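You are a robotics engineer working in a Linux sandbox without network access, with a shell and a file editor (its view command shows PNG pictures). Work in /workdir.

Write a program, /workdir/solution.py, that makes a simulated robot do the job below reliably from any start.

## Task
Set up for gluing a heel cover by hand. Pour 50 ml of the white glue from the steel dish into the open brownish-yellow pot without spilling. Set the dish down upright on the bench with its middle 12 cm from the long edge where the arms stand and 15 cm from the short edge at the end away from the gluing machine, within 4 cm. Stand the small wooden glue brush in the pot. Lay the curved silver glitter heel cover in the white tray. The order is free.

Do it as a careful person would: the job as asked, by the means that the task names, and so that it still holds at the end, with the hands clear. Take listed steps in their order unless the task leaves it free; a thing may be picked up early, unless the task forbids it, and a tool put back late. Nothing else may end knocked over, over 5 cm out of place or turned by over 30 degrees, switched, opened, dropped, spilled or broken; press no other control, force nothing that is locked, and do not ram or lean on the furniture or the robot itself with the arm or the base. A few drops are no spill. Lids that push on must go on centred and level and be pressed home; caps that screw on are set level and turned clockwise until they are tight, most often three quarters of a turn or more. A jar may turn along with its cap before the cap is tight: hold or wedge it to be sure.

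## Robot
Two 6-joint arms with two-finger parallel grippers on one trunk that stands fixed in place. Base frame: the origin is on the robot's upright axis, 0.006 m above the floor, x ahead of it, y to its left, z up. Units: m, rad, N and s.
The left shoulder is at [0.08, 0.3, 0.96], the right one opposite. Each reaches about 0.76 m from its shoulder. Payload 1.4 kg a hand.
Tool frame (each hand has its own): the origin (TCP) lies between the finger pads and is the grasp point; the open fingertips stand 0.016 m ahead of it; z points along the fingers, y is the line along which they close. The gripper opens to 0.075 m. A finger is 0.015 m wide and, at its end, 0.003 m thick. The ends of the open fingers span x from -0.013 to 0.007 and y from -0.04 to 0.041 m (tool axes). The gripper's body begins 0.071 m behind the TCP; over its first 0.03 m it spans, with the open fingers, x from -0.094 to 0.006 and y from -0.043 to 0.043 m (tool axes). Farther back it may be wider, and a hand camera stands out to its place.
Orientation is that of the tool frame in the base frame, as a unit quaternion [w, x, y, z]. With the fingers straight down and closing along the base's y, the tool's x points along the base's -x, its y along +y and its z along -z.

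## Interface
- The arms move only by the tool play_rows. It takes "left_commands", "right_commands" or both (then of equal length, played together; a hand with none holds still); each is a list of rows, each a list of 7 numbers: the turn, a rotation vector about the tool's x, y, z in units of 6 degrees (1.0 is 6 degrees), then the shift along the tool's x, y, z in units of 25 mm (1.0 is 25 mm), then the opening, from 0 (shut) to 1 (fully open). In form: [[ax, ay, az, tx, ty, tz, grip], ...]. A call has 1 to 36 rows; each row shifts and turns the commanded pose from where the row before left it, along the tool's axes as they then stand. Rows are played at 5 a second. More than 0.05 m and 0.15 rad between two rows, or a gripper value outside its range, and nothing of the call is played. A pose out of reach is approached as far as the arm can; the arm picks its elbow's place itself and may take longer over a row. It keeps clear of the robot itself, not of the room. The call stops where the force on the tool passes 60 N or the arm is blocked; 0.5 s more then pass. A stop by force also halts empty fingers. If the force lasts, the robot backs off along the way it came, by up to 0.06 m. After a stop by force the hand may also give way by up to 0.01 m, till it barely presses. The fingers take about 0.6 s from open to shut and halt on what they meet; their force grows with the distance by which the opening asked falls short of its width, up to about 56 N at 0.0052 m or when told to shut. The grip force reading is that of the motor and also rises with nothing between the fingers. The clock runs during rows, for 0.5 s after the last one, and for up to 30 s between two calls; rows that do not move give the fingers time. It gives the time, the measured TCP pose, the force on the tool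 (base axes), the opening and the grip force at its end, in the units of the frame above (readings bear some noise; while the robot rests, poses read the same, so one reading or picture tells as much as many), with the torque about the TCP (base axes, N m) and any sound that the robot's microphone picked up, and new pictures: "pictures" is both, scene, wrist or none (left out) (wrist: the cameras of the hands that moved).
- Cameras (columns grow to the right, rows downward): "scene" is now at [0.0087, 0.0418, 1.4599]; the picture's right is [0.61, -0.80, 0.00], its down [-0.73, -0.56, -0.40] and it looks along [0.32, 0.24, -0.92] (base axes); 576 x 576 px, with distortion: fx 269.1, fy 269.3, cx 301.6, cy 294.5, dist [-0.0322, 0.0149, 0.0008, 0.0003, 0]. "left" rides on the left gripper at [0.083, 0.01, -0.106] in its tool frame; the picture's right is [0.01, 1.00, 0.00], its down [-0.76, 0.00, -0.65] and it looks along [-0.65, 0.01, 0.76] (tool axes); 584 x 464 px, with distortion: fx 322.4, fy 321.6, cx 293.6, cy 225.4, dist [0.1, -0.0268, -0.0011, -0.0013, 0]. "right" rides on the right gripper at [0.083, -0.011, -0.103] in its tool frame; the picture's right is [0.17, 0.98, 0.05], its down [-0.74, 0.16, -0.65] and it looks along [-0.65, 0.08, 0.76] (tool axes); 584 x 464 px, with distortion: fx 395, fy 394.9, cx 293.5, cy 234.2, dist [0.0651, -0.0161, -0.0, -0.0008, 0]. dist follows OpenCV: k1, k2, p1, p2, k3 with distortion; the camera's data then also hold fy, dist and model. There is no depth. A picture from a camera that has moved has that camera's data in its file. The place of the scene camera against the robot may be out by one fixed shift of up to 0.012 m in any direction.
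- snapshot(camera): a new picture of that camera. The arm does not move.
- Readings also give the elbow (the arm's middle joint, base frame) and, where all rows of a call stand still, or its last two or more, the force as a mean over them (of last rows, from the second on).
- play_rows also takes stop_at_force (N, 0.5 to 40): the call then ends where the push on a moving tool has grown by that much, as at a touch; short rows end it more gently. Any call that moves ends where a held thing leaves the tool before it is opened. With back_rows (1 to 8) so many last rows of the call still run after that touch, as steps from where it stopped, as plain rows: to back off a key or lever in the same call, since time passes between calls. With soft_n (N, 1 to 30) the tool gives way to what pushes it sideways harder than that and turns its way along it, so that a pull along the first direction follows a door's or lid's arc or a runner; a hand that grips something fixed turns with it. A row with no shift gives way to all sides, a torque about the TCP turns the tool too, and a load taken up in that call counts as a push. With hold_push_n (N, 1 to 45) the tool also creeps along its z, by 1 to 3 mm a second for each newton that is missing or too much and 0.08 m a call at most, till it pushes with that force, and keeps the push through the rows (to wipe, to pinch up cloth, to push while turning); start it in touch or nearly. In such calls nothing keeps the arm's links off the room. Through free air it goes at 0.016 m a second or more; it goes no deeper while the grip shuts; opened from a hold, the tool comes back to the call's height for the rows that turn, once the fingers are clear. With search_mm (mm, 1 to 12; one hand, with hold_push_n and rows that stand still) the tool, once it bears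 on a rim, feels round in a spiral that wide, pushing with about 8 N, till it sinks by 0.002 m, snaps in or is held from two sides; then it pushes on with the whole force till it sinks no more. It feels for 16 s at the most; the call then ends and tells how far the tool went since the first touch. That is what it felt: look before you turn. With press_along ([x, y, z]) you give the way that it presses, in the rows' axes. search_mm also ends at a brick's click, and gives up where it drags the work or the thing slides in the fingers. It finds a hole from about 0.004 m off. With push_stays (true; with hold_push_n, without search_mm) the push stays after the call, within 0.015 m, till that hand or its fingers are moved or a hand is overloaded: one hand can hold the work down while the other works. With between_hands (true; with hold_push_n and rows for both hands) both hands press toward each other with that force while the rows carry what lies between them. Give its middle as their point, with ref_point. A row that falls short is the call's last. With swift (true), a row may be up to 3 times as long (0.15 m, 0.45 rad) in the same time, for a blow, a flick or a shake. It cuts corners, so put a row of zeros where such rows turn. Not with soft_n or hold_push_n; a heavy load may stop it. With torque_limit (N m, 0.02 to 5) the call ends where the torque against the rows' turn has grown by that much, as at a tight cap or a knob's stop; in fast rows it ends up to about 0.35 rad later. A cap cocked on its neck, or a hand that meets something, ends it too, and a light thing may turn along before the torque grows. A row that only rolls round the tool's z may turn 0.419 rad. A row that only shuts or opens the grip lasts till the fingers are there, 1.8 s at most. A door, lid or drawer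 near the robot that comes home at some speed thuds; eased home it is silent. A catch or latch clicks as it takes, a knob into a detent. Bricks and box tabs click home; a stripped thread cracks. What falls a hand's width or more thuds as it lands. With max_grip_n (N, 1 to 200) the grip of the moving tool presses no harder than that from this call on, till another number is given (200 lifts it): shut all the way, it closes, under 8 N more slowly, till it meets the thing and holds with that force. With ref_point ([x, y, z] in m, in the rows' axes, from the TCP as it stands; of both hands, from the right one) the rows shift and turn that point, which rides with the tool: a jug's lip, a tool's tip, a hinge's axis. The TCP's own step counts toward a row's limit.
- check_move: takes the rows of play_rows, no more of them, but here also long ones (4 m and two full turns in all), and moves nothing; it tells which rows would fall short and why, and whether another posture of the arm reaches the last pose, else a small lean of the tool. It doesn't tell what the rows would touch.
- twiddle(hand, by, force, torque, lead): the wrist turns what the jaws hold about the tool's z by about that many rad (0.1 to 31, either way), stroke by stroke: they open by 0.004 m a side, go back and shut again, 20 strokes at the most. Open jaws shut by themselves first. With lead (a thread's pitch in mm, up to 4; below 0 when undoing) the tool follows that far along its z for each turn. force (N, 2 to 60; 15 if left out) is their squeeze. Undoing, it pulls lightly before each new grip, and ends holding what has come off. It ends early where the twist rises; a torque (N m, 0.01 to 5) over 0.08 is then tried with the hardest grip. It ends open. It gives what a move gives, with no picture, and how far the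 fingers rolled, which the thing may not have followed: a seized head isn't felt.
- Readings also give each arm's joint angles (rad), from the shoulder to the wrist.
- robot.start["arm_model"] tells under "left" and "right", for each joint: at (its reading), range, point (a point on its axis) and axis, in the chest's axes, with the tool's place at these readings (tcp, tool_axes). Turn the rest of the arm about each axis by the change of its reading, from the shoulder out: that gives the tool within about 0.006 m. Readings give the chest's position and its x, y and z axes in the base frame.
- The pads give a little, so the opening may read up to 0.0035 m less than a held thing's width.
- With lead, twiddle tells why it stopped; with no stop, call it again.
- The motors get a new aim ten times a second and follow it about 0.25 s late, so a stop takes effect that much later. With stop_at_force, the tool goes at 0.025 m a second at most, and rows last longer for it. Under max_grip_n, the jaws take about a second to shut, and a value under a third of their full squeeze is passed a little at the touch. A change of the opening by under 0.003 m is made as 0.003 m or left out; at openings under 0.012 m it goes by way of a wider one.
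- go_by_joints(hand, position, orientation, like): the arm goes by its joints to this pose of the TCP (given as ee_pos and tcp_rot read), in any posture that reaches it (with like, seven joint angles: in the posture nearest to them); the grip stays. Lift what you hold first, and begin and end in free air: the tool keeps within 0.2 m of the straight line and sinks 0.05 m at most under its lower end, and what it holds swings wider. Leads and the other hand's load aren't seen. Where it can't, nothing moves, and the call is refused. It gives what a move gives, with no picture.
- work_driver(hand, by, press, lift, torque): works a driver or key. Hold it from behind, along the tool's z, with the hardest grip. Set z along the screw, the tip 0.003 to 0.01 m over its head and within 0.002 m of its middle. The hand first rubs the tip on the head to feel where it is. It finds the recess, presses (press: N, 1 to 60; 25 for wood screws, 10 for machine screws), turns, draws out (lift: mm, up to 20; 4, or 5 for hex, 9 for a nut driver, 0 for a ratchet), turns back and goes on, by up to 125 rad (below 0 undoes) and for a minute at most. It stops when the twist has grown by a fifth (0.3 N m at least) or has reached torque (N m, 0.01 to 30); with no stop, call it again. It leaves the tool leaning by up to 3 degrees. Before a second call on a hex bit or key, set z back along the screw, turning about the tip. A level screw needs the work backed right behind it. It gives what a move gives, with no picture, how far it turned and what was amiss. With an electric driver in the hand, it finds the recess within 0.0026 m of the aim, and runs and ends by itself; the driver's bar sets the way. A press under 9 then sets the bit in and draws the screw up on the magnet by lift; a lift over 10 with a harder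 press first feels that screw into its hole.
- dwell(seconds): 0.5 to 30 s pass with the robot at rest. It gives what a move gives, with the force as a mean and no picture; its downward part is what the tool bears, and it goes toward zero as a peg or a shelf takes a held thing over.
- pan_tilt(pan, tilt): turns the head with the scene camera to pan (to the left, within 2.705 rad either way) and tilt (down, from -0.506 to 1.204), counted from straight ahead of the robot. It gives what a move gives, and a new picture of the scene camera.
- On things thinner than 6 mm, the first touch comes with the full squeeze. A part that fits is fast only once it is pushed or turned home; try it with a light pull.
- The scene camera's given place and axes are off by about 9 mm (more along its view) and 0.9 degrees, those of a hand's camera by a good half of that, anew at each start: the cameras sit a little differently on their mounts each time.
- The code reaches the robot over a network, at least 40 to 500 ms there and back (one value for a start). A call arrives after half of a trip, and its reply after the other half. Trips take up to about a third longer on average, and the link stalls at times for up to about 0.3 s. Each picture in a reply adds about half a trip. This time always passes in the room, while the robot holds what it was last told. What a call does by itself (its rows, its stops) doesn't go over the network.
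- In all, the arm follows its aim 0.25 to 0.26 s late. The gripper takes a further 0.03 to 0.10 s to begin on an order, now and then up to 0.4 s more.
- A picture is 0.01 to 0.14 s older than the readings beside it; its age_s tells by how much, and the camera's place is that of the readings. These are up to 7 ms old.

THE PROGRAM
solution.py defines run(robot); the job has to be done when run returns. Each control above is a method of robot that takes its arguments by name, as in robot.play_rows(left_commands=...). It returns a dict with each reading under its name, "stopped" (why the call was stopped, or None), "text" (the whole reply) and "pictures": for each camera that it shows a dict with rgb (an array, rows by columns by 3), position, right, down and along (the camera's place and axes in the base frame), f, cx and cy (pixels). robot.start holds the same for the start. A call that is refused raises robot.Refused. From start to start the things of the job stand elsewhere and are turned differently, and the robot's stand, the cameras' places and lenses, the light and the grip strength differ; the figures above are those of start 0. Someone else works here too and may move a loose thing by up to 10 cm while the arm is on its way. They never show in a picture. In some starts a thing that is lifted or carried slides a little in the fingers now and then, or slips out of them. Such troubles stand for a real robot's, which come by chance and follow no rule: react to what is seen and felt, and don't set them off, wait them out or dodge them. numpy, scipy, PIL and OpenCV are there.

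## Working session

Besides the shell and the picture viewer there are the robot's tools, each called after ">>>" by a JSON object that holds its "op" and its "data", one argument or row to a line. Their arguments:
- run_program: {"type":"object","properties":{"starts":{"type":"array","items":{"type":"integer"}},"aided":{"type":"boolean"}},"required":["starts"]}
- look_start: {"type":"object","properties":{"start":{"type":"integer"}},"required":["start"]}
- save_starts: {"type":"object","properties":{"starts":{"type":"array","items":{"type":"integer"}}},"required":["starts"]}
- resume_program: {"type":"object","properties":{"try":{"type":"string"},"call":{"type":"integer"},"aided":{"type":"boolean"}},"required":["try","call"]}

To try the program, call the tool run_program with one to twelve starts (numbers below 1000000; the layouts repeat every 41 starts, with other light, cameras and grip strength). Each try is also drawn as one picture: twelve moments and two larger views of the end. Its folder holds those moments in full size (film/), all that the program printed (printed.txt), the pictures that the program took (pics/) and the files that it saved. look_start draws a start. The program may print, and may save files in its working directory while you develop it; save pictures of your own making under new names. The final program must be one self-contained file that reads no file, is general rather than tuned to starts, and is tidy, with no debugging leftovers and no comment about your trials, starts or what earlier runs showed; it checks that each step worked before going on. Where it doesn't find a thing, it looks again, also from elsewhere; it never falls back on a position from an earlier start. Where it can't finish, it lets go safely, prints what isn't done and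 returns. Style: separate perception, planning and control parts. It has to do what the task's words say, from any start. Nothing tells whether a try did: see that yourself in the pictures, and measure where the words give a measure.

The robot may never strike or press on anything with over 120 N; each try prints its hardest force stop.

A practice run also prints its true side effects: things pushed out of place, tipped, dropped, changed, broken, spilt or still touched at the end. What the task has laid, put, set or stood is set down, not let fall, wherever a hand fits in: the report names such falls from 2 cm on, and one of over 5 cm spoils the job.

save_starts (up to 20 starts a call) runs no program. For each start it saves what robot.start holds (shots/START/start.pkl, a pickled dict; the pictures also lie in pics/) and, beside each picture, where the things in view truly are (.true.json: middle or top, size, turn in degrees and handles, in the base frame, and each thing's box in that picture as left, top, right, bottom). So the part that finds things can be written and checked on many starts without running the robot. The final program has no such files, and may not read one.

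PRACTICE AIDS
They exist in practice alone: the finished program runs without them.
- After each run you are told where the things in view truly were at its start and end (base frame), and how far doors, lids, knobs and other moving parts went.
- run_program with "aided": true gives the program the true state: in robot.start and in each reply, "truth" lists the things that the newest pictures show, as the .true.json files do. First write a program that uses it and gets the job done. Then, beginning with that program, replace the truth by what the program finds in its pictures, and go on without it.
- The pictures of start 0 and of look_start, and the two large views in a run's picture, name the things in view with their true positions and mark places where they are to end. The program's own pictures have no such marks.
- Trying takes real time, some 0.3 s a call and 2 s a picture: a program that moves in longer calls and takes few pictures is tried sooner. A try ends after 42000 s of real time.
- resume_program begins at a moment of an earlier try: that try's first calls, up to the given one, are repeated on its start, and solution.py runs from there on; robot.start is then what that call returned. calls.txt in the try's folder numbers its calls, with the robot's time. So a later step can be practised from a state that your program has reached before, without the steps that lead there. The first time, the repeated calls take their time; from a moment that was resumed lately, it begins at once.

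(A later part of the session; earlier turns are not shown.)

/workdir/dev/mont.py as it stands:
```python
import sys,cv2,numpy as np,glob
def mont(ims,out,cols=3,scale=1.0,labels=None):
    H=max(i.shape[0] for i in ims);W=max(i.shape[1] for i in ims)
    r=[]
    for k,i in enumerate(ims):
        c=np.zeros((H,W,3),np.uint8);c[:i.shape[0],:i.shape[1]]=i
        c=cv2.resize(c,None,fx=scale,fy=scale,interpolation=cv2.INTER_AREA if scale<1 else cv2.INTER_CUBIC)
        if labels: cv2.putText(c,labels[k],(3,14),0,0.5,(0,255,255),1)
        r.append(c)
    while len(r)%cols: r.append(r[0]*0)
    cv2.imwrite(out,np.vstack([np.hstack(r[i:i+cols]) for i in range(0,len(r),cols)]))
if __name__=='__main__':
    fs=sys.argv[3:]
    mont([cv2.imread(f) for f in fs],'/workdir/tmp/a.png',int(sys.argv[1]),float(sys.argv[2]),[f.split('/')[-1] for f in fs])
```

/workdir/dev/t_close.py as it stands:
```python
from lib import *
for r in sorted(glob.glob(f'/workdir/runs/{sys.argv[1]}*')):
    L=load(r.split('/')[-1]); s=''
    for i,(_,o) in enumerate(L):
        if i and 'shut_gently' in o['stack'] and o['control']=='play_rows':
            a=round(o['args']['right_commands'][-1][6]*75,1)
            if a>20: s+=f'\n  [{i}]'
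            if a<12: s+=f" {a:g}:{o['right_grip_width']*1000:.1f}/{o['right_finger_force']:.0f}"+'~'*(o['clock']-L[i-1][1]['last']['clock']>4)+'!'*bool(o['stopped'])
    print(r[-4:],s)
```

>>> {"op": "run_program", "data": {
  "starts": [3281,3405,3694,3903,4113,4322,4528,4735,4941,5147,5354,5561]
}}

```text
start 3281: the program ran to its end; ended at 391 s after 234 calls; force stops 0; side effects: none; picture: runs/037_start3281/film.png
truly, at the start (base frame, m): steel glue dish middle [0.553, -0.242, 0.747], turned 141.0 degrees; yellow glue pot middle [0.503, -0.096, 0.769], turned 34.0 degrees; bench back strip top [0.274, 0.111, 0.727], turned 132.0 degrees; glue brush middle [0.429, -0.171, 0.732], turned -91.0 degrees; long glitter heel cover middle [0.373, -0.012, 0.728], its own corners [[0.406, 0.009, 0.728], [0.383, 0.06, 0.728], [0.321, -0.063, 0.728], [0.376, -0.051, 0.728]], 100% lying open; white work tray middle [0.274, 0.119, 0.742], turned 146.0 degrees; small shoe heel middle [0.467, 0.137, 0.736], turned -51.0 degrees; rubber stamp middle [0.42, 0.255, 0.767], turned 95.0 degrees; glued block of batch cards middle [0.328, 0.312, 0.732], turned 134.0 degrees; large shoe heel middle [0.529, 0.062, 0.735], turned 135.0 degrees; batch card middle [0.327, 0.318, 0.736], turned 141.0 degrees; large shoe heel middle [0.498, 0.242, 0.739], turned -3.0 degrees; medium shoe heel middle [0.577, 0.102, 0.738], turned -73.0 degrees; medium shoe heel middle [0.581, 0.03, 0.734], turned 154.0 degrees
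truly, at the end (base frame, m): steel glue dish middle [0.623, -0.312, 0.747], turned -172.0 degrees; yellow glue pot middle [0.503, -0.096, 0.769], turned 34.0 degrees; bench back strip top [0.274, 0.111, 0.727], turned 132.0 degrees; glue brush middle [0.517, -0.111, 0.786], turned 134.0 degrees; long glitter heel cover middle [0.265, 0.119, 0.733], its own corners [[0.243, 0.147, 0.732], [0.197, 0.116, 0.732], [0.318, 0.08, 0.732], [0.298, 0.131, 0.735]], 100% lying open; white work tray middle [0.274, 0.119, 0.742], turned 146.0 degrees; tally sheet middle [0.417, 0.417, 0.74], its own corners [[0.525, 0.422, 0.74], [0.448, 0.521, 0.74], [0.309, 0.411, 0.74], [0.386, 0.313, 0.739]], 100% lying open; yellow pull ring middle [0.341, 0.477, 0.73], turned 140.0 degrees; batch card middle [0.327, 0.318, 0.736], turned 141.0 degrees; tally book middle [0.43, 0.426, 0.734], turned 128.0 degrees; glued block of batch cards middle [0.328, 0.312, 0.732], turned 134.0 degrees; glue pot lid middle [0.344, 0.545, 0.732], turned 132.0 degrees; rubber stamp middle [0.42, 0.255, 0.767], turned 95.0 degrees; tangle of rubber bands middle [0.216, 0.596, 0.746], turned 147.0 degrees; large shoe heel middle [0.498, 0.242, 0.739], turned -3.0 degrees; bundle of maroon heel covers middle [0.362, 0.648, 0.73], turned 137.0 degrees
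[  7   19.7] scale 0.9773 true {} head [ 11.5 -13.2 -16.4] cam [[-1.0, -6.8, -5.6], [-1.1, -6.8, -5.6]] goal [ 0.6254 -0.3074  0.7264]
Done: laying the heel cover in the tray.
[121  197.7] poured 50.0
[142  238.0] poured stock 50.1
Done: pouring 50 ml of glue into the pot.
Done: setting the dish down by the bench's corner.
[162  271.2] RECOVER Trouble('the right arm stopped: stopped in row 6 (right hand): the held thing left the tool; the commanded pose is now the measured one')
Done: standing the brush in the pot.
wall 3066 clock 390.8 calls 235

start 3405: the program ran to its end; ended at 354 s after 229 calls; force stops 0; side effects: none; picture: runs/037_start3405/film.png
truly, at the start (base frame, m): steel glue dish middle [0.608, -0.233, 0.775], turned -136.0 degrees; yellow glue pot middle [0.523, -0.073, 0.797], turned 43.0 degrees; bench back strip top [0.283, 0.106, 0.754], turned 138.0 degrees; glue brush middle [0.404, -0.115, 0.759], turned -112.0 degrees; long glitter heel cover middle [0.396, -0.009, 0.755], its own corners [[0.427, 0.016, 0.755], [0.399, 0.065, 0.755], [0.348, -0.065, 0.755], [0.403, -0.048, 0.755]], 100% lying open; white work tray middle [0.281, 0.089, 0.769], turned -20.0 degrees; rubber stamp middle [0.435, 0.221, 0.795], turned 137.0 degrees; batch card middle [0.316, 0.321, 0.763], turned 147.0 degrees; glued block of batch cards middle [0.317, 0.315, 0.759], turned 140.0 degrees; large shoe heel middle [0.491, 0.27, 0.767], turned 46.0 degrees; tally sheet middle [0.397, 0.43, 0.768], its own corners [[0.506, 0.446, 0.767], [0.418, 0.539, 0.767], [0.288, 0.414, 0.767], [0.377, 0.322, 0.767]], 100% lying open; tally book middle [0.409, 0.441, 0.762], turned 134.0 degrees; small shoe heel middle [0.523, 0.139, 0.764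], turned 6.0 degrees; yellow pull ring middle [0.273, 0.476, 0.757], turned 114.0 degrees; medium shoe heel middle [0.598, 0.201, 0.765], turned -147.0 degrees; medium shoe heel middle [0.552, 0.49, 0.765], turned 58.0 degrees
truly, at the end (base frame, m): steel glue dish middle [0.696, -0.275, 0.775], turned -114.0 degrees; yellow glue pot middle [0.525, -0.066, 0.797], turned 43.0 degrees; bench back strip top [0.283, 0.106, 0.754], turned 138.0 degrees; glue brush middle [0.537, -0.076, 0.816], turned -157.0 degrees; long glitter heel cover middle [0.285, 0.088, 0.762], its own corners [[0.267, 0.116, 0.76], [0.219, 0.085, 0.759], [0.337, 0.046, 0.759], [0.317, 0.099, 0.759]], 100% lying open; white work tray middle [0.281, 0.089, 0.769], turned -20.0 degrees; tally sheet middle [0.397, 0.43, 0.768], its own corners [[0.506, 0.446, 0.767], [0.418, 0.539, 0.767], [0.288, 0.414, 0.767], [0.377, 0.322, 0.767]], 100% lying open; tally book middle [0.409, 0.441, 0.762], turned 134.0 degrees; batch card middle [0.316, 0.321, 0.763], turned 147.0 degrees; yellow pull ring middle [0.273, 0.476, 0.757], turned 114.0 degrees; glued block of batch cards middle [0.317, 0.315, 0.759], turned 140.0 degrees; glue pot lid middle [0.31, 0.553, 0.759], turned 138.0 degrees; rubber stamp middle [0.435, 0.221, 0.795], turned 137.0 degrees; wooden mallet middle [0.223, 0.597, 0.808], turned -161.0 degrees; large shoe heel middle [0.491, 0.27, 0.767], turned 46.0 degrees; tangle of rubber bands middle [0.176, 0.592, 0.774], turned 153.0 degrees
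[  7   22.2] scale 1.0093 true {} head [  9.3  -5.2 -14.4] cam [[-4.0, -2.0, 8.6]] goal [ 0.702  -0.2813  0.7486]
Done: laying the heel cover in the tray.
[135  207.0] poured 50.0
[157  247.9] poured stock 50.0
Done: pouring 50 ml of glue into the pot.
Done: setting the dish down by the bench's corner.
Done: standing the brush in the pot.
wall 2855 clock 354.2 calls 230

start 3694: the program ran to its end; ended at 320 s after 194 calls; force stops 0; side effects: none; picture: runs/037_start3694/film.png
truly, at the start (base frame, m): steel glue dish middle [0.618, -0.305, 0.799], turned -5.0 degrees; yellow glue pot middle [0.52, -0.183, 0.821], turned -47.0 degrees; bench back strip top [0.286, 0.058, 0.778], turned 129.0 degrees; glue brush middle [0.443, -0.224, 0.783], turned -73.0 degrees; long glitter heel cover middle [0.382, -0.076, 0.778], its own corners [[0.418, -0.057, 0.778], [0.397, -0.002, 0.778], [0.325, -0.126, 0.778], [0.382, -0.117, 0.778]], 100% lying open; white work tray middle [0.284, 0.058, 0.793], turned 110.0 degrees; batch card middle [0.355, 0.27, 0.787], turned 138.0 degrees; glued block of batch cards middle [0.355, 0.264, 0.783], turned 131.0 degrees; tally sheet middle [0.455, 0.367, 0.791], its own corners [[0.568, 0.366, 0.791], [0.493, 0.474, 0.791], [0.341, 0.369, 0.791], [0.416, 0.261, 0.791]], 100% lying open; tally book middle [0.468, 0.376, 0.785], turned 125.0 degrees; rubber stamp middle [0.42, 0.173, 0.819], turned 162.0 degrees; yellow pull ring middle [0.379, 0.435, 0.78], turned 137.0 degrees; glue pot lid middle [0.386, 0.506, 0.782], turned 129.0 degrees; large shoe heel middle [0.561, 0.148, 0.79], turned 13.0 degrees; medium shoe heel middle [0.621, 0.403, 0.789], turned 49.0 degrees; large shoe heel middle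 [0.646, 0.334, 0.804], turned 105.0 degrees
truly, at the end (base frame, m): steel glue dish middle [0.646, -0.399, 0.799], turned 21.0 degrees; yellow glue pot middle [0.52, -0.183, 0.821], turned -47.0 degrees; bench back strip top [0.286, 0.058, 0.778], turned 129.0 degrees; glue brush middle [0.523, -0.165, 0.837], turned -95.0 degrees; long glitter heel cover middle [0.285, 0.059, 0.785], its own corners [[0.296, 0.09, 0.782], [0.242, 0.111, 0.782], [0.287, -0.008, 0.782], [0.313, 0.044, 0.782]], 100% lying open; white work tray middle [0.284, 0.058, 0.793], turned 110.0 degrees; yellow pull ring middle [0.379, 0.435, 0.78], turned 137.0 degrees; glue pot lid middle [0.386, 0.506, 0.782], turned 129.0 degrees; tally sheet middle [0.455, 0.367, 0.791], its own corners [[0.568, 0.366, 0.791], [0.493, 0.474, 0.791], [0.341, 0.369, 0.791], [0.416, 0.261, 0.791]], 100% lying open; wooden mallet middle [0.306, 0.564, 0.832], turned -170.0 degrees; batch card middle [0.355, 0.27, 0.787], turned 138.0 degrees; tally book middle [0.468, 0.376, 0.785], turned 125.0 degrees; glued block of batch cards middle [0.355, 0.264, 0.783], turned 131.0 degrees; tangle of rubber bands middle [0.257, 0.567, 0.798], turned 144.0 degrees; tangle of rubber bands middle [0.294, 0.616, 0.798], turned 144.0 degrees; bundle of maroon heel covers middle [0.412, 0.612, 0.781], turned 133.0 degrees
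[  7   20.9] scale 1.0351 true {} head [ 8.5 -3.4  8.1] cam [[2.3, -5.0, -2.8]] goal [ 0.6494 -0.402   0.7805]
Done: laying the heel cover in the tray.
[116  190.2] poured 50.0
[135  228.9] poured stock 50.8
Done: pouring 50 ml of glue into the pot.
Done: setting the dish down by the bench's corner.
[145  245.2] RECOVER Moved('the brush is not where it was')
Done: standing the brush in the pot.
wall 2880 clock 319.8 calls 195

start 3903: the program ran to its end; ended at 321 s after 212 calls; force stops 0; side effects: none; picture: runs/037_start3903/film.png
truly, at the start (base frame, m): steel glue dish middle [0.615, -0.214, 0.75], turned -119.0 degrees; yellow glue pot middle [0.505, -0.07, 0.772], turned -111.0 degrees; bench back strip top [0.27, 0.059, 0.731], turned 137.0 degrees; glue brush middle [0.45, -0.149, 0.735], turned -65.0 degrees; long glitter heel cover middle [0.377, -0.054, 0.731], its own corners [[0.408, -0.031, 0.731], [0.381, 0.017, 0.731], [0.329, -0.108, 0.731], [0.382, -0.092, 0.731]], 100% lying open; white work tray middle [0.267, 0.074, 0.745], turned -94.0 degrees; batch card middle [0.306, 0.268, 0.739], turned 146.0 degrees; glued block of batch cards middle [0.307, 0.261, 0.735], turned 139.0 degrees; tally sheet middle [0.387, 0.371, 0.743], its own corners [[0.494, 0.385, 0.743], [0.41, 0.476, 0.743], [0.281, 0.358, 0.743], [0.365, 0.267, 0.743]], 100% lying open; rubber stamp middle [0.393, 0.176, 0.77], turned 137.0 degrees; tally book middle [0.399, 0.382, 0.737], turned 133.0 degrees; yellow pull ring middle [0.308, 0.426, 0.733], turned 145.0 degrees; glue pot lid middle [0.306, 0.493, 0.735], turned 137.0 degrees; wooden mallet middle [0.222, 0.537, 0.782], turned -162.0 degrees; large shoe heel middle [0.531, 0.201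, 0.743], turned 71.0 degrees; large shoe heel middle [0.571, 0.365, 0.756], turned 113.0 degrees
truly, at the end (base frame, m): steel glue dish middle [0.68, -0.32, 0.75], turned -98.0 degrees; yellow glue pot middle [0.467, -0.029, 0.772], turned -111.0 degrees; bench back strip top [0.27, 0.059, 0.731], turned 137.0 degrees; glue brush middle [0.472, -0.032, 0.782], turned 136.0 degrees; long glitter heel cover middle [0.275, 0.073, 0.74], its own corners [[0.295, 0.093, 0.736], [0.251, 0.127, 0.735], [0.253, 0.019, 0.735], [0.295, 0.055, 0.735]], 95% lying open; white work tray middle [0.267, 0.074, 0.745], turned -94.0 degrees; tally sheet middle [0.387, 0.371, 0.743], its own corners [[0.494, 0.385, 0.743], [0.41, 0.476, 0.743], [0.281, 0.358, 0.743], [0.365, 0.267, 0.743]], 100% lying open; yellow pull ring middle [0.308, 0.426, 0.733], turned 145.0 degrees; tally book middle [0.399, 0.382, 0.737], turned 133.0 degrees; glue pot lid middle [0.306, 0.493, 0.735], turned 137.0 degrees; batch card middle [0.306, 0.268, 0.739], turned 146.0 degrees; glued block of batch cards middle [0.307, 0.261, 0.735], turned 139.0 degrees; wooden mallet middle [0.222, 0.537, 0.782], turned -162.0 degrees; tangle of rubber bands middle [0.176, 0.533, 0.749], turned 151.0 degrees; bundle of maroon heel covers middle [0.316, 0.595, 0.734], turned 141.0 degrees; tangle of rubber bands middle [0.204, 0.584, 0.749], turned 151.0 degrees
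truly, parts that move: power knob turns from 0 (shut) to 90 (open) degrees: 0 at the start, 0 to 0 on the way, 0 at the end
[  7   20.2] scale 0.9779 true {} head [ 18.   -4.6 -20.2] cam [] goal [ 0.6663 -0.3135  0.7162]
Done: laying the heel cover in the tray.
[147  217.4] poured 50.0
[170  258.9] poured stock 48.4
Done: pouring 50 ml of glue into the pot.
Done: setting the dish down by the bench's corner.
Done: standing the brush in the pot.
wall 2737 clock 320.7 calls 213

start 4113: the program ran to its end; ended at 359 s after 197 calls; force stops 0; side effects: none; picture: runs/037_start4113/film.png
truly, at the start (base frame, m): steel glue dish middle [0.588, -0.231, 0.748], turned 2.0 degrees; yellow glue pot middle [0.513, -0.086, 0.77], turned 157.0 degrees; bench back strip top [0.28, 0.112, 0.729], turned 138.0 degrees; glue brush middle [0.431, -0.15, 0.733], turned 126.0 degrees; long glitter heel cover middle [0.39, 0.001, 0.729], its own corners [[0.421, 0.025, 0.729], [0.393, 0.073, 0.729], [0.344, -0.054, 0.729], [0.397, -0.037, 0.729]], 100% lying open; white work tray middle [0.259, 0.182, 0.743], turned -46.0 degrees; batch card middle [0.313, 0.321, 0.738], turned 147.0 degrees; glued block of batch cards middle [0.314, 0.315, 0.734], turned 140.0 degrees; rubber stamp middle [0.409, 0.21, 0.768], turned 137.0 degrees; tally sheet middle [0.391, 0.427, 0.742], its own corners [[0.497, 0.443, 0.741], [0.411, 0.533, 0.741], [0.285, 0.411, 0.741], [0.371, 0.322, 0.741]], 100% lying open; tally book middle [0.403, 0.438, 0.736], turned 134.0 degrees; yellow pull ring middle [0.311, 0.479, 0.731], turned 146.0 degrees; large shoe heel middle [0.518, 0.249, 0.741], turned 50.0 degrees; small shoe heel middle [0.49, 0.141, 0.738], turned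 -27.0 degrees; glue pot lid middle [0.307, 0.547, 0.733], turned 138.0 degrees; wooden mallet middle [0.222, 0.589, 0.781], turned -161.0 degrees
truly, at the end (base frame, m): steel glue dish middle [0.687, -0.255, 0.748], turned 0.0 degrees; yellow glue pot middle [0.513, -0.086, 0.77], turned 158.0 degrees; bench back strip top [0.28, 0.112, 0.729], turned 138.0 degrees; glue brush middle [0.517, -0.088, 0.78], turned 150.0 degrees; long glitter heel cover middle [0.267, 0.177, 0.737], its own corners [[0.267, 0.205, 0.735], [0.212, 0.2, 0.733], [0.293, 0.123, 0.733], [0.297, 0.178, 0.733]], 95% lying open; white work tray middle [0.261, 0.18, 0.743], turned -46.0 degrees; tally sheet middle [0.391, 0.427, 0.742], its own corners [[0.497, 0.443, 0.741], [0.411, 0.533, 0.741], [0.285, 0.411, 0.741], [0.371, 0.322, 0.741]], 100% lying open; tally book middle [0.403, 0.438, 0.736], turned 134.0 degrees; yellow pull ring middle [0.311, 0.479, 0.731], turned 146.0 degrees; batch card middle [0.313, 0.321, 0.738], turned 147.0 degrees; glued block of batch cards middle [0.314, 0.315, 0.734], turned 140.0 degrees; glue pot lid middle [0.307, 0.547, 0.733], turned 138.0 degrees; rubber stamp middle [0.409, 0.21, 0.768], turned 137.0 degrees; wooden mallet middle [0.222, 0.589, 0.781], turned -161.0 degrees; medium shoe heel middle [0.508, 0.528, 0.739], turned 50.0 degrees; tangle of rubber bands middle [0.176, 0.584, 0.748], turned 153.0 degrees
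[  7   19.1] scale 0.9714 true {} head [ 13.  -19.5  -1. ] cam [] goal [ 0.6765 -0.2558  0.7298]
Done: laying the heel cover in the tray.
[126  221.2] poured 50.0
[148  268.5] poured stock 48.6
Done: pouring 50 ml of glue into the pot.
Done: setting the dish down by the bench's corner.
Done: standing the brush in the pot.
wall 3082 clock 359.2 calls 198

start 4322: the program ran to its end; ended at 378 s after 230 calls; force stops 0; side effects: none; picture: runs/037_start4322/film.png
truly, at the start (base frame, m): steel glue dish middle [0.672, -0.2, 0.777], turned 143.0 degrees; yellow glue pot middle [0.588, -0.109, 0.799], turned 76.0 degrees; bench back strip top [0.305, 0.088, 0.756], turned 137.0 degrees; glue brush middle [0.514, -0.227, 0.761], turned -101.0 degrees; long glitter heel cover middle [0.416, -0.029, 0.757], its own corners [[0.448, -0.005, 0.757], [0.42, 0.045, 0.757], [0.367, -0.084, 0.757], [0.422, -0.068, 0.757]], 100% lying open; white work tray middle [0.265, 0.137, 0.771], turned -148.0 degrees; batch card middle [0.343, 0.303, 0.765], turned 146.0 degrees; rubber stamp middle [0.442, 0.224, 0.797], turned 154.0 degrees; glued block of batch cards middle [0.344, 0.296, 0.761], turned 139.0 degrees; tally sheet middle [0.426, 0.41, 0.77], its own corners [[0.536, 0.424, 0.769], [0.449, 0.518, 0.769], [0.317, 0.396, 0.77], [0.404, 0.302, 0.769]], 100% lying open; tally book middle [0.438, 0.42, 0.764], turned 133.0 degrees; large shoe heel middle [0.554, 0.264, 0.769], turned 29.0 degrees; small shoe heel middle [0.507, 0.161, 0.766], turned -2.0 degrees; yellow pull ring middle [0.344, 0.466, 0.759], turned 145.0 degrees; large shoe heel middle [0.616, 0.403, 0.782], turned 113.0 degrees; glue pot lid middle [0.342, 0.535, 0.761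], turned 137.0 degrees
truly, at the end (base frame, m): steel glue dish middle [0.702, -0.308, 0.777], turned 141.0 degrees; yellow glue pot middle [0.552, -0.087, 0.799], turned 81.0 degrees; bench back strip top [0.305, 0.088, 0.756], turned 137.0 degrees; glue brush middle [0.559, -0.069, 0.815], turned -91.0 degrees; long glitter heel cover middle [0.261, 0.137, 0.763], its own corners [[0.289, 0.137, 0.762], [0.295, 0.194, 0.761], [0.199, 0.109, 0.761], [0.256, 0.105, 0.761]], 100% lying open; white work tray middle [0.266, 0.14, 0.771], turned -148.0 degrees; yellow pull ring middle [0.344, 0.466, 0.759], turned 145.0 degrees; tally sheet middle [0.426, 0.41, 0.77], its own corners [[0.536, 0.424, 0.769], [0.449, 0.518, 0.769], [0.317, 0.396, 0.77], [0.404, 0.302, 0.769]], 100% lying open; tally book middle [0.438, 0.42, 0.764], turned 133.0 degrees; batch card middle [0.343, 0.303, 0.765], turned 146.0 degrees; glued block of batch cards middle [0.344, 0.296, 0.761], turned 139.0 degrees; glue pot lid middle [0.342, 0.535, 0.761], turned 137.0 degrees; wooden mallet middle [0.256, 0.581, 0.81], turned -162.0 degrees; tangle of rubber bands middle [0.209, 0.576, 0.776], turned 151.0 degrees; rubber stamp middle [0.442, 0.224, 0.797], turned 154.0 degrees; tangle of rubber bands middle [0.237, 0.629, 0.776], turned 151.0 degrees
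[  7   23.2] scale 0.9962 true {} head [  5.3 -11.9  10.2] cam [[-2.3, -3.3, 4.6]] goal [ 0.7035 -0.3082  0.7673]
Done: laying the heel cover in the tray.
[129  218.8] poured 50.0
[147  255.6] poured stock 50.2
Done: pouring 50 ml of glue into the pot.
Done: setting the dish down by the bench's corner.
Done: standing the brush in the pot.
wall 2916 clock 378.1 calls 231

start 4528: the program ran to its end; ended at 311 s after 203 calls; force stops 0; side effects: none; picture: runs/037_start4528/film.png
truly, at the start (base frame, m): steel glue dish middle [0.653, -0.167, 0.753], turned 47.0 degrees; yellow glue pot middle [0.474, -0.049, 0.774], turned 80.0 degrees; bench back strip top [0.28, 0.113, 0.733], turned 137.0 degrees; glue brush middle [0.528, -0.179, 0.737], turned 118.0 degrees; long glitter heel cover middle [0.389, -0.001, 0.733], its own corners [[0.42, 0.022, 0.733], [0.393, 0.071, 0.733], [0.341, -0.056, 0.733], [0.395, -0.04, 0.733]], 100% lying open; white work tray middle [0.323, 0.144, 0.747], turned 150.0 degrees; batch card middle [0.316, 0.324, 0.741], turned 146.0 degrees; glued block of batch cards middle [0.317, 0.318, 0.737], turned 139.0 degrees; rubber stamp middle [0.416, 0.218, 0.772], turned 98.0 degrees; tally sheet middle [0.397, 0.43, 0.746], its own corners [[0.505, 0.445, 0.746], [0.419, 0.537, 0.746], [0.29, 0.416, 0.746], [0.375, 0.324, 0.745]], 100% lying open; tally book middle [0.409, 0.441, 0.74], turned 133.0 degrees; yellow pull ring middle [0.317, 0.485, 0.735], turned 145.0 degrees; large shoe heel middle [0.516, 0.295, 0.745], turned -11.0 degrees; small shoe heel middle [0.481, 0.141, 0.742], turned -26.0 degrees; glue pot lid middle [0.314, 0.553, 0.737], turned 137.0 degrees; wooden mallet middle [0.229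, 0.598, 0.785], turned -162.0 degrees
truly, at the end (base frame, m): steel glue dish middle [0.678, -0.264, 0.753], turned 44.0 degrees; yellow glue pot middle [0.474, -0.049, 0.774], turned 80.0 degrees; bench back strip top [0.28, 0.113, 0.733], turned 137.0 degrees; glue brush middle [0.477, -0.054, 0.784], turned 123.0 degrees; long glitter heel cover middle [0.329, 0.152, 0.742], its own corners [[0.316, 0.179, 0.738], [0.27, 0.148, 0.737], [0.369, 0.108, 0.738], [0.357, 0.163, 0.737]], 98% lying open; white work tray middle [0.324, 0.145, 0.747], turned 150.0 degrees; tally sheet middle [0.397, 0.43, 0.746], its own corners [[0.505, 0.445, 0.746], [0.419, 0.537, 0.746], [0.29, 0.416, 0.746], [0.375, 0.324, 0.745]], 100% lying open; tally book middle [0.409, 0.441, 0.74], turned 133.0 degrees; batch card middle [0.316, 0.324, 0.741], turned 146.0 degrees; yellow pull ring middle [0.317, 0.485, 0.735], turned 145.0 degrees; glued block of batch cards middle [0.317, 0.318, 0.737], turned 139.0 degrees; glue pot lid middle [0.314, 0.553, 0.737], turned 137.0 degrees; rubber stamp middle [0.416, 0.218, 0.772], turned 98.0 degrees; wooden mallet middle [0.229, 0.598, 0.785], turned -162.0 degrees; tangle of rubber bands middle [0.183, 0.593, 0.752], turned 152.0 degrees; large shoe heel middle [0.516, 0.295, 0.745], turned -11.0 degrees
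[  7   21.0] scale 0.9761 true {} head [ 3.9 14.6 -3. ] cam [[0.1, 0.4, -9.5]] goal [ 0.6667 -0.2662  0.7361]
Done: laying the heel cover in the tray.
[111  173.4] poured 50.0
[133  214.5] poured stock 49.6
Done: pouring 50 ml of glue into the pot.
Done: setting the dish down by the bench's corner.
Done: standing the brush in the pot.
wall 3023 clock 310.6 calls 204

start 4735: the program ran to its end; ended at 282 s after 175 calls; force stops 0; side effects: none; picture: runs/037_start4735/film.png
truly, at the start (base frame, m): steel glue dish middle [0.6, -0.279, 0.786], turned -38.0 degrees; yellow glue pot middle [0.476, -0.124, 0.808], turned -3.0 degrees; bench back strip top [0.263, 0.086, 0.765], turned 128.0 degrees; glue brush middle [0.369, -0.214, 0.77], turned -42.0 degrees; long glitter heel cover middle [0.358, -0.049, 0.765], its own corners [[0.394, -0.029, 0.765], [0.374, 0.025, 0.765], [0.301, -0.098, 0.765], [0.359, -0.09, 0.765]], 100% lying open; white work tray middle [0.287, 0.085, 0.78], turned -124.0 degrees; rubber stamp middle [0.446, 0.228, 0.806], turned 99.0 degrees; batch card middle [0.333, 0.299, 0.774], turned 137.0 degrees; glued block of batch cards middle [0.333, 0.292, 0.77], turned 130.0 degrees; tally sheet middle [0.433, 0.396, 0.778], its own corners [[0.547, 0.394, 0.778], [0.472, 0.502, 0.778], [0.32, 0.398, 0.778], [0.394, 0.289, 0.778]], 100% lying open; tally book middle [0.447, 0.405, 0.772], turned 124.0 degrees; large shoe heel middle [0.533, 0.2, 0.778], turned 21.0 degrees; yellow pull ring middle [0.358, 0.464, 0.767], turned 136.0 degrees; small shoe heel middle [0.48, 0.117, 0.774], turned -6.0 degrees; large shoe heel middle [0.625, 0.361, 0.791], turned 105.0 degrees; glue pot lid middle [0.366, 0.535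, 0.769], turned 128.0 degrees
truly, at the end (base frame, m): steel glue dish middle [0.622, -0.365, 0.786], turned -29.0 degrees; yellow glue pot middle [0.48, -0.124, 0.808], turned -3.0 degrees; bench back strip top [0.263, 0.086, 0.765], turned 128.0 degrees; glue brush middle [0.48, -0.115, 0.828], turned -25.0 degrees; long glitter heel cover middle [0.282, 0.088, 0.774], its own corners [[0.314, 0.101, 0.77], [0.286, 0.152, 0.769], [0.232, 0.046, 0.77], [0.29, 0.056, 0.769]], 100% lying open; white work tray middle [0.288, 0.086, 0.78], turned -124.0 degrees; yellow pull ring middle [0.358, 0.464, 0.767], turned 136.0 degrees; tally sheet middle [0.433, 0.396, 0.778], its own corners [[0.547, 0.394, 0.778], [0.472, 0.502, 0.778], [0.32, 0.398, 0.778], [0.394, 0.289, 0.778]], 100% lying open; batch card middle [0.333, 0.299, 0.774], turned 137.0 degrees; tally book middle [0.447, 0.405, 0.772], turned 124.0 degrees; glued block of batch cards middle [0.333, 0.292, 0.77], turned 130.0 degrees; glue pot lid middle [0.366, 0.535, 0.769], turned 128.0 degrees; wooden mallet middle [0.285, 0.594, 0.82], turned -170.0 degrees; tangle of rubber bands middle [0.236, 0.597, 0.785], turned 143.0 degrees; rubber stamp middle [0.446, 0.228, 0.806], turned 99.0 degrees; tangle of rubber bands middle [0.273, 0.646, 0.785], turned 143.0 degrees
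[  7   17.0] scale 1.0193 true {} head [13.9 -5.3  4.4] cam [[-5.2, -1.2, -0.9], [-4.9, -1.1, 0.3]] goal [ 0.6142 -0.3626  0.7653]
Done: laying the heel cover in the tray.
[112  182.4] poured 50.0
[132  220.7] poured stock 48.2
Done: pouring 50 ml of glue into the pot.
Done: setting the dish down by the bench's corner.
Done: standing the brush in the pot.
wall 2520 clock 281.7 calls 176

start 4941: the program ran to its end; ended at 364 s after 218 calls; force stops 0; side effects: none; picture: runs/037_start4941/film.png
truly, at the start (base frame, m): steel glue dish middle [0.649, -0.301, 0.764], turned -67.0 degrees; yellow glue pot middle [0.567, -0.176, 0.786], turned -117.0 degrees; bench back strip top [0.303, 0.039, 0.744], turned 132.0 degrees; glue brush middle [0.456, -0.226, 0.749], turned -101.0 degrees; long glitter heel cover middle [0.403, -0.086, 0.744], its own corners [[0.437, -0.065, 0.744], [0.414, -0.013, 0.744], [0.35, -0.138, 0.744], [0.406, -0.126, 0.744]], 100% lying open; white work tray middle [0.258, 0.082, 0.759], turned 26.0 degrees; batch card middle [0.357, 0.25, 0.753], turned 141.0 degrees; tally sheet middle [0.45, 0.35, 0.757], its own corners [[0.56, 0.355, 0.757], [0.481, 0.456, 0.757], [0.339, 0.345, 0.757], [0.418, 0.244, 0.757]], 100% lying open; glued block of batch cards middle [0.358, 0.244, 0.749], turned 134.0 degrees; tally book middle [0.462, 0.36, 0.751], turned 128.0 degrees; yellow pull ring middle [0.372, 0.412, 0.746], turned 140.0 degrees; rubber stamp middle [0.416, 0.145, 0.784], turned 133.0 degrees; glue pot lid middle [0.375, 0.481, 0.748], turned 132.0 degrees; large shoe heel middle [0.563, 0.158, 0.756], turned 80.0 degrees; medium shoe heel middle [0.61, 0.394, 0.755], turned 52.0 degrees; large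 shoe heel middle [0.638, 0.328, 0.77], turned 108.0 degrees
truly, at the end (base frame, m): steel glue dish middle [0.666, -0.383, 0.764], turned -55.0 degrees; yellow glue pot middle [0.567, -0.176, 0.786], turned -117.0 degrees; bench back strip top [0.303, 0.039, 0.744], turned 132.0 degrees; glue brush middle [0.57, -0.158, 0.802], turned -99.0 degrees; long glitter heel cover middle [0.26, 0.085, 0.752], its own corners [[0.292, 0.081, 0.748], [0.286, 0.138, 0.748], [0.2, 0.082, 0.75], [0.25, 0.054, 0.748]], 100% lying open; white work tray middle [0.26, 0.086, 0.759], turned 26.0 degrees; wooden mallet middle [0.294, 0.534, 0.797], turned -167.0 degrees; yellow pull ring middle [0.372, 0.412, 0.746], turned 140.0 degrees; glue pot lid middle [0.375, 0.481, 0.748], turned 132.0 degrees; tangle of rubber bands middle [0.246, 0.534, 0.763], turned 147.0 degrees; tally sheet middle [0.45, 0.35, 0.757], its own corners [[0.56, 0.355, 0.757], [0.481, 0.456, 0.757], [0.339, 0.345, 0.757], [0.418, 0.244, 0.757]], 100% lying open; tally book middle [0.462, 0.36, 0.751], turned 128.0 degrees; tangle of rubber bands middle [0.279, 0.584, 0.763], turned 147.0 degrees; batch card middle [0.357, 0.25, 0.753], turned 141.0 degrees; glued block of batch cards middle [0.358, 0.244, 0.749], turned 134.0 degrees; bundle of maroon heel covers middle [0.394, 0.586, 0.747], turned 137.0 degrees
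[  7   22.6] scale 1.0029 true {} head [ 25.5  -1.9 -11.4] cam [[-5.1, 1.5, 1.8]] goal [ 0.6663 -0.3816  0.74  ]
Done: laying the heel cover in the tray.
[111  187.1] poured 50.0
[132  226.6] poured stock 50.2
Done: pouring 50 ml of glue into the pot.
Done: setting the dish down by the bench's corner.
[142  253.5] RECOVER Moved('the brush is not where it was')
[168  290.6] RECOVER Trouble('the right arm stopped: stopped in row 1 (right hand): the held thing left the tool; the commanded pose is now the measured one')
Done: standing the brush in the pot.
wall 2785 clock 364.3 calls 219

start 5147: the program ran to its end; ended at 383 s after 229 calls; force stops 0; side effects: none; picture: runs/037_start5147/film.png
truly, at the start (base frame, m): steel glue dish middle [0.402, -0.297, 0.77], turned 95.0 degrees; yellow glue pot middle [0.378, -0.191, 0.792], turned -81.0 degrees; bench back strip top [0.313, 0.136, 0.75], turned 95.0 degrees; glue brush middle [0.274, -0.315, 0.754], turned 36.0 degrees; long glitter heel cover middle [0.318, -0.024, 0.75], its own corners [[0.358, -0.028, 0.75], [0.37, 0.028, 0.75], [0.245, -0.033, 0.75], [0.296, -0.057, 0.75]], 100% lying open; white work tray middle [0.292, 0.231, 0.765], turned -147.0 degrees; batch card middle [0.484, 0.272, 0.759], turned 104.0 degrees; glued block of batch cards middle [0.48, 0.267, 0.755], turned 97.0 degrees; medium shoe heel middle [0.5, -0.324, 0.761], turned 52.0 degrees; small shoe heel middle [0.549, -0.248, 0.759], turned -103.0 degrees; small shoe heel middle [0.515, -0.177, 0.759], turned -105.0 degrees; rubber stamp middle [0.483, 0.113, 0.79], turned 91.0 degrees; medium shoe heel middle [0.512, -0.12, 0.76], turned 116.0 degrees; tally sheet middle [0.617, 0.297, 0.763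], its own corners [[0.709, 0.234, 0.762], [0.706, 0.362, 0.762], [0.526, 0.359, 0.762], [0.529, 0.231, 0.762]], 100% lying open; green scrap tray middle [0.573, -0.436, 0.769], turned 82.0 degrees; yellow pull ring middle [0.593, 0.393, 0.752], turned 103.0 degrees
truly, at the end (base frame, m): steel glue dish middle [0.365, -0.425, 0.77], turned 175.0 degrees; yellow glue pot middle [0.381, -0.192, 0.792], turned -81.0 degrees; bench back strip top [0.313, 0.136, 0.75], turned 95.0 degrees; glue brush middle [0.384, -0.196, 0.802], turned 128.0 degrees; long glitter heel cover middle [0.282, 0.226, 0.756], its own corners [[0.311, 0.213, 0.754], [0.337, 0.264, 0.754], [0.216, 0.23, 0.754], [0.264, 0.2, 0.754]], 100% lying open; white work tray middle [0.292, 0.231, 0.765], turned -147.0 degrees; wooden mallet middle [0.604, 0.537, 0.803], turned 156.0 degrees; batch card middle [0.484, 0.272, 0.759], turned 104.0 degrees; glued block of batch cards middle [0.48, 0.267, 0.755], turned 97.0 degrees; tangle of rubber bands middle [0.565, 0.566, 0.769], turned 110.0 degrees; yellow pull ring middle [0.593, 0.393, 0.752], turned 103.0 degrees; tally sheet middle [0.617, 0.297, 0.763], its own corners [[0.709, 0.234, 0.762], [0.706, 0.362, 0.762], [0.526, 0.359, 0.762], [0.529, 0.231, 0.762]], 100% lying open; glue pot lid middle [0.637, 0.446, 0.754], turned 95.0 degrees; rubber stamp middle [0.483, 0.113, 0.79], turned 91.0 degrees; tally book middle [0.634, 0.296, 0.757], turned 91.0 degrees; medium shoe heel middle [0.5, -0.324, 0.761], turned 52.0 degrees
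[  7   21.1] scale 1.0051 true {} head [-5.3 -5.1 -6.4] cam [] goal [ 0.361  -0.4308  0.7476]
Done: laying the heel cover in the tray.
[146  239.2] poured 50.0
[165  277.3] poured stock 50.2
Done: pouring 50 ml of glue into the pot.
Done: setting the dish down by the bench's corner.
Done: standing the brush in the pot.
wall 2905 clock 382.8 calls 230

start 5354: the program ran to its end; ended at 341 s after 213 calls; force stops 0; side effects: none; picture: runs/037_start5354/film.png
truly, at the start (base frame, m): steel glue dish middle [0.62, -0.263, 0.788], turned 62.0 degrees; yellow glue pot middle [0.53, -0.172, 0.811], turned -150.0 degrees; bench back strip top [0.282, 0.061, 0.767], turned 133.0 degrees; glue brush middle [0.479, -0.268, 0.772], turned 117.0 degrees; long glitter heel cover middle [0.387, -0.066, 0.768], its own corners [[0.422, -0.044, 0.768], [0.397, 0.009, 0.768], [0.334, -0.12, 0.768], [0.391, -0.107, 0.768]], 100% lying open; white work tray middle [0.29, 0.082, 0.783], turned -142.0 degrees; batch card middle [0.335, 0.279, 0.777], turned 142.0 degrees; glued block of batch cards middle [0.335, 0.272, 0.773], turned 135.0 degrees; tally sheet middle [0.427, 0.384, 0.781], its own corners [[0.541, 0.391, 0.781], [0.458, 0.493, 0.781], [0.314, 0.376, 0.781], [0.397, 0.274, 0.781]], 100% lying open; tally book middle [0.441, 0.394, 0.775], turned 129.0 degrees; rubber stamp middle [0.424, 0.151, 0.809], turned 116.0 degrees; yellow pull ring middle [0.347, 0.446, 0.77], turned 141.0 degrees; large shoe heel middle [0.506, 0.158, 0.78], turned 40.0 degrees; glue pot lid middle [0.349, 0.517, 0.772], turned 133.0 degrees; large shoe heel middle [0.621, 0.364, 0.794], turned 109.0 degrees; medium shoe heel middle [0.618, 0.149, 0.779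], turned -127.0 degrees
truly, at the end (base frame, m): steel glue dish middle [0.673, -0.371, 0.788], turned 41.0 degrees; yellow glue pot middle [0.531, -0.171, 0.811], turned -150.0 degrees; bench back strip top [0.282, 0.061, 0.767], turned 133.0 degrees; glue brush middle [0.53, -0.166, 0.822], turned -84.0 degrees; long glitter heel cover middle [0.294, 0.08, 0.775], its own corners [[0.262, 0.081, 0.773], [0.257, 0.023, 0.772], [0.357, 0.103, 0.772], [0.299, 0.112, 0.772]], 100% lying open; white work tray middle [0.291, 0.082, 0.783], turned -142.0 degrees; yellow pull ring middle [0.347, 0.446, 0.77], turned 141.0 degrees; tally sheet middle [0.427, 0.384, 0.781], its own corners [[0.541, 0.391, 0.781], [0.458, 0.493, 0.781], [0.314, 0.376, 0.781], [0.397, 0.274, 0.781]], 100% lying open; tally book middle [0.441, 0.394, 0.775], turned 129.0 degrees; glue pot lid middle [0.349, 0.517, 0.772], turned 133.0 degrees; batch card middle [0.335, 0.279, 0.777], turned 142.0 degrees; glued block of batch cards middle [0.335, 0.272, 0.773], turned 135.0 degrees; wooden mallet middle [0.264, 0.57, 0.823], turned -166.0 degrees; tangle of rubber bands middle [0.215, 0.569, 0.788], turned 148.0 degrees; tangle of rubber bands middle [0.248, 0.621, 0.788], turned 148.0 degrees; bundle of maroon heel covers middle [0.366, 0.625, 0.771], turned 138.0 degrees
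[  7   21.6] scale 1.0368 true {} head [ -5.6  23.8 -10.9] cam [] goal [ 0.6721 -0.3702  0.7615]
Done: laying the heel cover in the tray.
[119  194.6] poured 50.0
[139  230.2] poured stock 51.8
Done: pouring 50 ml of glue into the pot.
Done: setting the dish down by the bench's corner.
Done: standing the brush in the pot.
wall 2809 clock 341.0 calls 214

start 5561: the program ran to its end; ended at 422 s after 260 calls; force stops 0; side effects: none; picture: runs/037_start5561/film.png
truly, at the start (base frame, m): steel glue dish middle [0.66, -0.123, 0.776], turned 136.0 degrees; yellow glue pot middle [0.531, -0.036, 0.799], turned -5.0 degrees; bench back strip top [0.3, 0.149, 0.755], turned 136.0 degrees; glue brush middle [0.556, -0.202, 0.76], turned -176.0 degrees; long glitter heel cover middle [0.412, 0.029, 0.756], its own corners [[0.445, 0.053, 0.756], [0.417, 0.104, 0.756], [0.362, -0.027, 0.756], [0.418, -0.011, 0.756]], 100% lying open; white work tray middle [0.236, 0.244, 0.771], turned -123.0 degrees; rubber stamp middle [0.424, 0.249, 0.797], turned 136.0 degrees; batch card middle [0.339, 0.368, 0.765], turned 145.0 degrees; glued block of batch cards middle [0.34, 0.361, 0.761], turned 138.0 degrees; large shoe heel middle [0.509, 0.322, 0.768], turned 83.0 degrees; tally sheet middle [0.425, 0.476, 0.769], its own corners [[0.537, 0.49, 0.768], [0.449, 0.586, 0.768], [0.313, 0.463, 0.769], [0.401, 0.366, 0.768]], 100% lying open; small shoe heel middle [0.529, 0.169, 0.765], turned -17.0 degrees; tally book middle [0.437, 0.487, 0.763], turned 132.0 degrees; medium shoe heel middle [0.625, 0.263, 0.767], turned -144.0 degrees; large shoe heel middle [0.568, 0.118, 0.763], turned 139.0 degrees; medium shoe heel middle [0.653, 0.394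, 0.767], turned -54.0 degrees
truly, at the end (base frame, m): steel glue dish middle [0.712, -0.248, 0.776], turned 108.0 degrees; yellow glue pot middle [0.53, -0.035, 0.799], turned -5.0 degrees; bench back strip top [0.3, 0.149, 0.755], turned 136.0 degrees; glue brush middle [0.551, -0.04, 0.817], turned 149.0 degrees; long glitter heel cover middle [0.25, 0.246, 0.765], its own corners [[0.213, 0.238, 0.76], [0.25, 0.193, 0.76], [0.306, 0.269, 0.764], [0.25, 0.281, 0.76]], 100% lying open; white work tray middle [0.236, 0.244, 0.771], turned -123.0 degrees; batch card middle [0.339, 0.368, 0.765], turned 145.0 degrees; glued block of batch cards middle [0.34, 0.361, 0.761], turned 138.0 degrees; tally sheet middle [0.425, 0.476, 0.769], its own corners [[0.537, 0.49, 0.768], [0.449, 0.586, 0.768], [0.313, 0.463, 0.769], [0.401, 0.366, 0.768]], 100% lying open; tally book middle [0.437, 0.487, 0.763], turned 132.0 degrees; yellow pull ring middle [0.342, 0.533, 0.758], turned 144.0 degrees; rubber stamp middle [0.424, 0.249, 0.797], turned 136.0 degrees; glue pot lid middle [0.339, 0.604, 0.76], turned 136.0 degrees; large shoe heel middle [0.509, 0.322, 0.768], turned 83.0 degrees; wooden mallet middle [0.252, 0.651, 0.81], turned -162.0 degrees; tangle of rubber bands middle [0.204, 0.647, 0.775], turned 151.0 degrees
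[  9   29.8] scale 1.0302 true {} head [35.4 -8.3 -4.6] cam [[-1.7, 1.4, -3.4]] goal [ 0.7102 -0.2509  0.7531]
Done: laying the heel cover in the tray.
[143  246.9] poured 50.0
[163  286.6] poured stock 50.8
Done: pouring 50 ml of glue into the pot.
Done: setting the dish down by the bench's corner.
Done: standing the brush in the pot.
wall 2915 clock 421.7 calls 261
```

```bash
cd /workdir && cat dev/lib.py && OMP_NUM_THREADS=1 python dev/t_close.py 037 | cut -c1-220; ls dev
```

```text
import glob,pickle,json,sys,time
import numpy as np
np.set_printoptions(precision=4, suppress=True, linewidth=170)
for f in sorted(glob.glob('/workdir/src/[0-9]*.py')): exec(compile(open(f).read(),f,'exec'))
from mont import mont
def toolpose(o,h):
    l=o.get('last',o); q=l[h+'_tcp_rot']
    return Pose(np.array(l[h+'_ee_pos']),Rotation.from_quat([*q[1:],q[0]]).as_matrix())
def truth(s): return {t['name']:t for t in json.load(open(f'/workdir/shots/{s%41}/pics/000_scene.true.json'))['things']}
def load(r): return pickle.load(open(glob.glob(f'/workdir/runs/{r}')[0]+'/log.pkl','rb'))
def draw(view,vs,up=None,k=2,crop=None):
    im=cv2.resize(view.rgb[...,::-1],None,fx=k,fy=k,interpolation=cv2.INTER_CUBIC); P=[]
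    for v in vs:
        if v is None: continue
        e=v.edges(view.pose.p); px,n=v.trace(view,e); P.append(px)
        for p,kk in zip(px[::2],e[::2,0]): cv2.circle(im,tuple(((p+.5)*k-.5).round().astype(int)),1,[(0,255,0),(255,255,0),(255,0,0),(255,0,255),(0,0,255)][int(kk)],-1)
    if crop and P:
        P=np.vstack(P); c=(P.min(0)+P.max(0))/2*k; w=int(np.ptp(P,axis=0).max()*k*1.2); im=cv2.resize(cv2.getRectSubPix(im,(w,w),tuple(map(float,c.round()))),(crop,crop),interpolation=cv2.INTER_AREA)
    elif crop: im=cv2.resize(im,(crop,crop),interpolation=cv2.INTER_AREA)
    return im
def true_bench(s):
    b=truth(s)['bench back strip']; u=-heading(radians(b['yaw']))
    return Bench(Pose(np.array(b['top'])+u*b['size'][0]*(.5+.05/1.32)-np.cross(UP,u)*(b['size'][1]/2+.017),np.c_[u,np.cross(UP,u),UP]),b['size'][0]/1.32)
def poly(im,view,P,col,k=2):
    cv2.polylines(im,[((view.project(P)+.5)*k-.5).round().astype(np.int32)],False,col,1)
def outl(im,view,pat,pose,s,col=(0,255,0),k=2): poly(im,view,pose.to_world(np.c_[np.array(pat.outline)*s,np.zeros(len(pat.outline))]),col,k)
def true_places(s,T=None):
    T=T or truth(s); b=true_bench(s); P={}
    for sh,nm in ((DISH,'steel glue dish'),(POT,'yellow glue pot')): P[sh]=Vessel(sh,b.scale,np.r_[T[nm]['centre'][:2],b.z+sh.height*b.scale],level=.022 if sh is DISH else None)
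    for pat,nm in ((BRUSH,'glue brush'),(TRAY,'white work tray')): P[pat]=Pose(np.r_[T[nm]['centre'][:2],b.z+pat.height*b.scale],turn_z(radians(T[nm]['yaw'])))
    c=T['long glitter heel cover']; oc=np.array(c['own_corners']); P[COVER]=Pose(np.r_[c['centre'][:2],b.z+.001],turn_z(bearing(oc[2]-oc[1])))
    return b,P
def ves(d):
    v=Vessel(DISH if d['shape']=='dish' else POT,d['scale'],d['centre'],d['axis'],d['level']); return v
def logview(o):
    c,p=next(iter(o['pictures'].items())); v=View(p); v.pose=Pose(*o['pose']); v.hidden=np.unpackbits(o['hidden']).reshape(v.hidden.shape)*np.uint8(255); v.cam=c
    if c=='left': v.hide_balls(o['balls'])
    return v
def mm(v): return (np.asarray(v)*1000).round(1)
import os; exec(os.environ.get('SET',''))
def rebuild(L,i):
    from t_park import Fake
    o=L[i][1]; w=Workplace(Fake(L[0][1])); w.link.readings.update(o['last']); w.bench=Bench(Pose(*o['bench'][0]),o['bench'][1])
    N={t.name:t for t in THINGS}; w.places={N[k]:ves(p) if isinstance(p,dict) else Pose(*p) for k,p in o['places'].items()}
    for a in (w.hand,w.other):
        T=Pose(*o['tools'][a.side]); r=a.read_pose; a.model.offset=T.p-r.p; a.aim=r; a.grip=a.opening
        sw=bearing(r.to_world(a.model.kinematics.wrist)-a.model.kinematics.base); a.model.droop=turn_z(-sw)@turn_vector(r.R@T.R.T)
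    return w
3281 
  [82] 9.7:10.0/0 9.7:10.0/0 6.4:5.9/1 6.4:5.9/0 2.6:4.6/18 2.6:4.7/19 0:4.3/57 0:4.2/57
3405 
  [91] 9.6:10.3/0 9.6:10.3/0 6.3:6.5/0 6.3:6.5/0 3:4.9/10 3:4.9/10 0:4.9/11~ 0:4.9/10 2:4.9/18 2:4.9/18 0:4.6/55 0:4.6/55
3694 
  [80] 9.6:10.3/0 9.6:10.3/0 6.3:6.1/1 6.3:6.1/1 2.8:4.9/17 2.8:4.9/17 0:4.9/55 0:4.9/55
3903 
  [105] 9.7:10.1/0 9.7:10.1/0 6.4:7.2/0 6.4:7.2/0 3.1:4.3/12 3.1:4.3/12 0:4.3/12~ 0:4.3/12 2:4.2/17 2:4.2/17 0:3.9/53 0:3.9/53
4113 
  [80] 9.3:8.9/0 9.3:8.9/0 5.6:5.9/0 5.6:5.9/0 2.3:3.0/8 2.3:3.0/8 0:3.0/9~ 0:3.0/8 2:3.0/8 2:3.0/8 0:3.0/9~ 0:3.0/8 6.3:6.3/0 6.3:6.3/0 0:3.0/59 0:3.0/59
4322 
  [92] 9.7:10.2/0 9.7:10.2/0 6.4:6.5/0 6.4:6.5/0 3.1:5.0/5 3.1:5.0/11 0:4.3/51 0:4.3/51
4528 
  [74] 9.7:10.4/0 9.7:10.4/0 6.4:6.7/0 6.4:6.7/0 3.1:5.2/14 3.1:5.2/14 0:4.4/58 0:4.4/58
4735 
  [71] 9.6:9.8/0 9.6:9.8/0 6.3:7.0/0 6.3:7.0/0 3:4.8/16 3:4.8/15 0:4.8/16~ 0:4.8/16 2:4.5/25 2:4.5/25 0:4.2/59 0:4.2/59
4941 
  [73] 9.7:10.1/0 9.7:10.1/0 6.4:5.9/0 6.4:5.9/1 2.6:4.8/17 2.6:4.8/17 0:4.3/58 0:4.3/58
5147 
  [107] 9.7:8.9/0 9.7:8.9/0 5.6:5.1/19 5.6:5.1/19 1.8:4.9/32 1.8:4.9/32 0:4.7/54 0:4.7/54
5354 
  [84] 9.7:10.2/0 9.7:10.2/0 6.4:6.4/0 6.4:6.4/0 3.1:3.5/0 3.1:3.5/0 0:2.6/53 0:2.6/53
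5561 
  [106] 9.7:8.7/0 9.7:8.7/0 5.4:5.5/2 5.4:5.5/1 2.1:4.8/26 2.1:4.8/26 0:4.6/51 0:4.6/51
ba.py
base.py
build.sh
dump.py
e1.py
e2.py
e3.py
e4.py
e5.py
e6.py
e7.py
ed.py
fitm.py
geo.py
geo2.py
held.py
lib.py
mkres.py
mont.py
obs.py
only_pour.py
probe.py
shim.py
show.py
state.py
t_afar.py
t_afar2.py
t_aim.py
t_close.py
t_fric.py
t_goal.py
t_guard.py
t_guard2.py
t_guard3.py
t_guard4.py
t_hand.py
t_held.py
t_hold.py
t_kin.py
t_lag.py
t_lev.py
t_lip.py
t_lip2.py
t_look.py
t_pair.py
t_park.py
t_plan.py
t_pot.py
t_rect.py
t_s.py
t_scene.py
t_share.py
t_shore2.py
t_tilt.py
t_tips.py
t_touch.py
t_ves.py
t_x.py
t_y.py
tips.py
tr.sh
trace.py
v_balls.py
v_drops.py
v_floor.py
v_floor2.py
v_gauge.py
v_hold.py
v_pics.py
v_pot.py
v_pour.py
v_prof.py
v_seq.py
x_close.py
x_side.py
zoom.py
```

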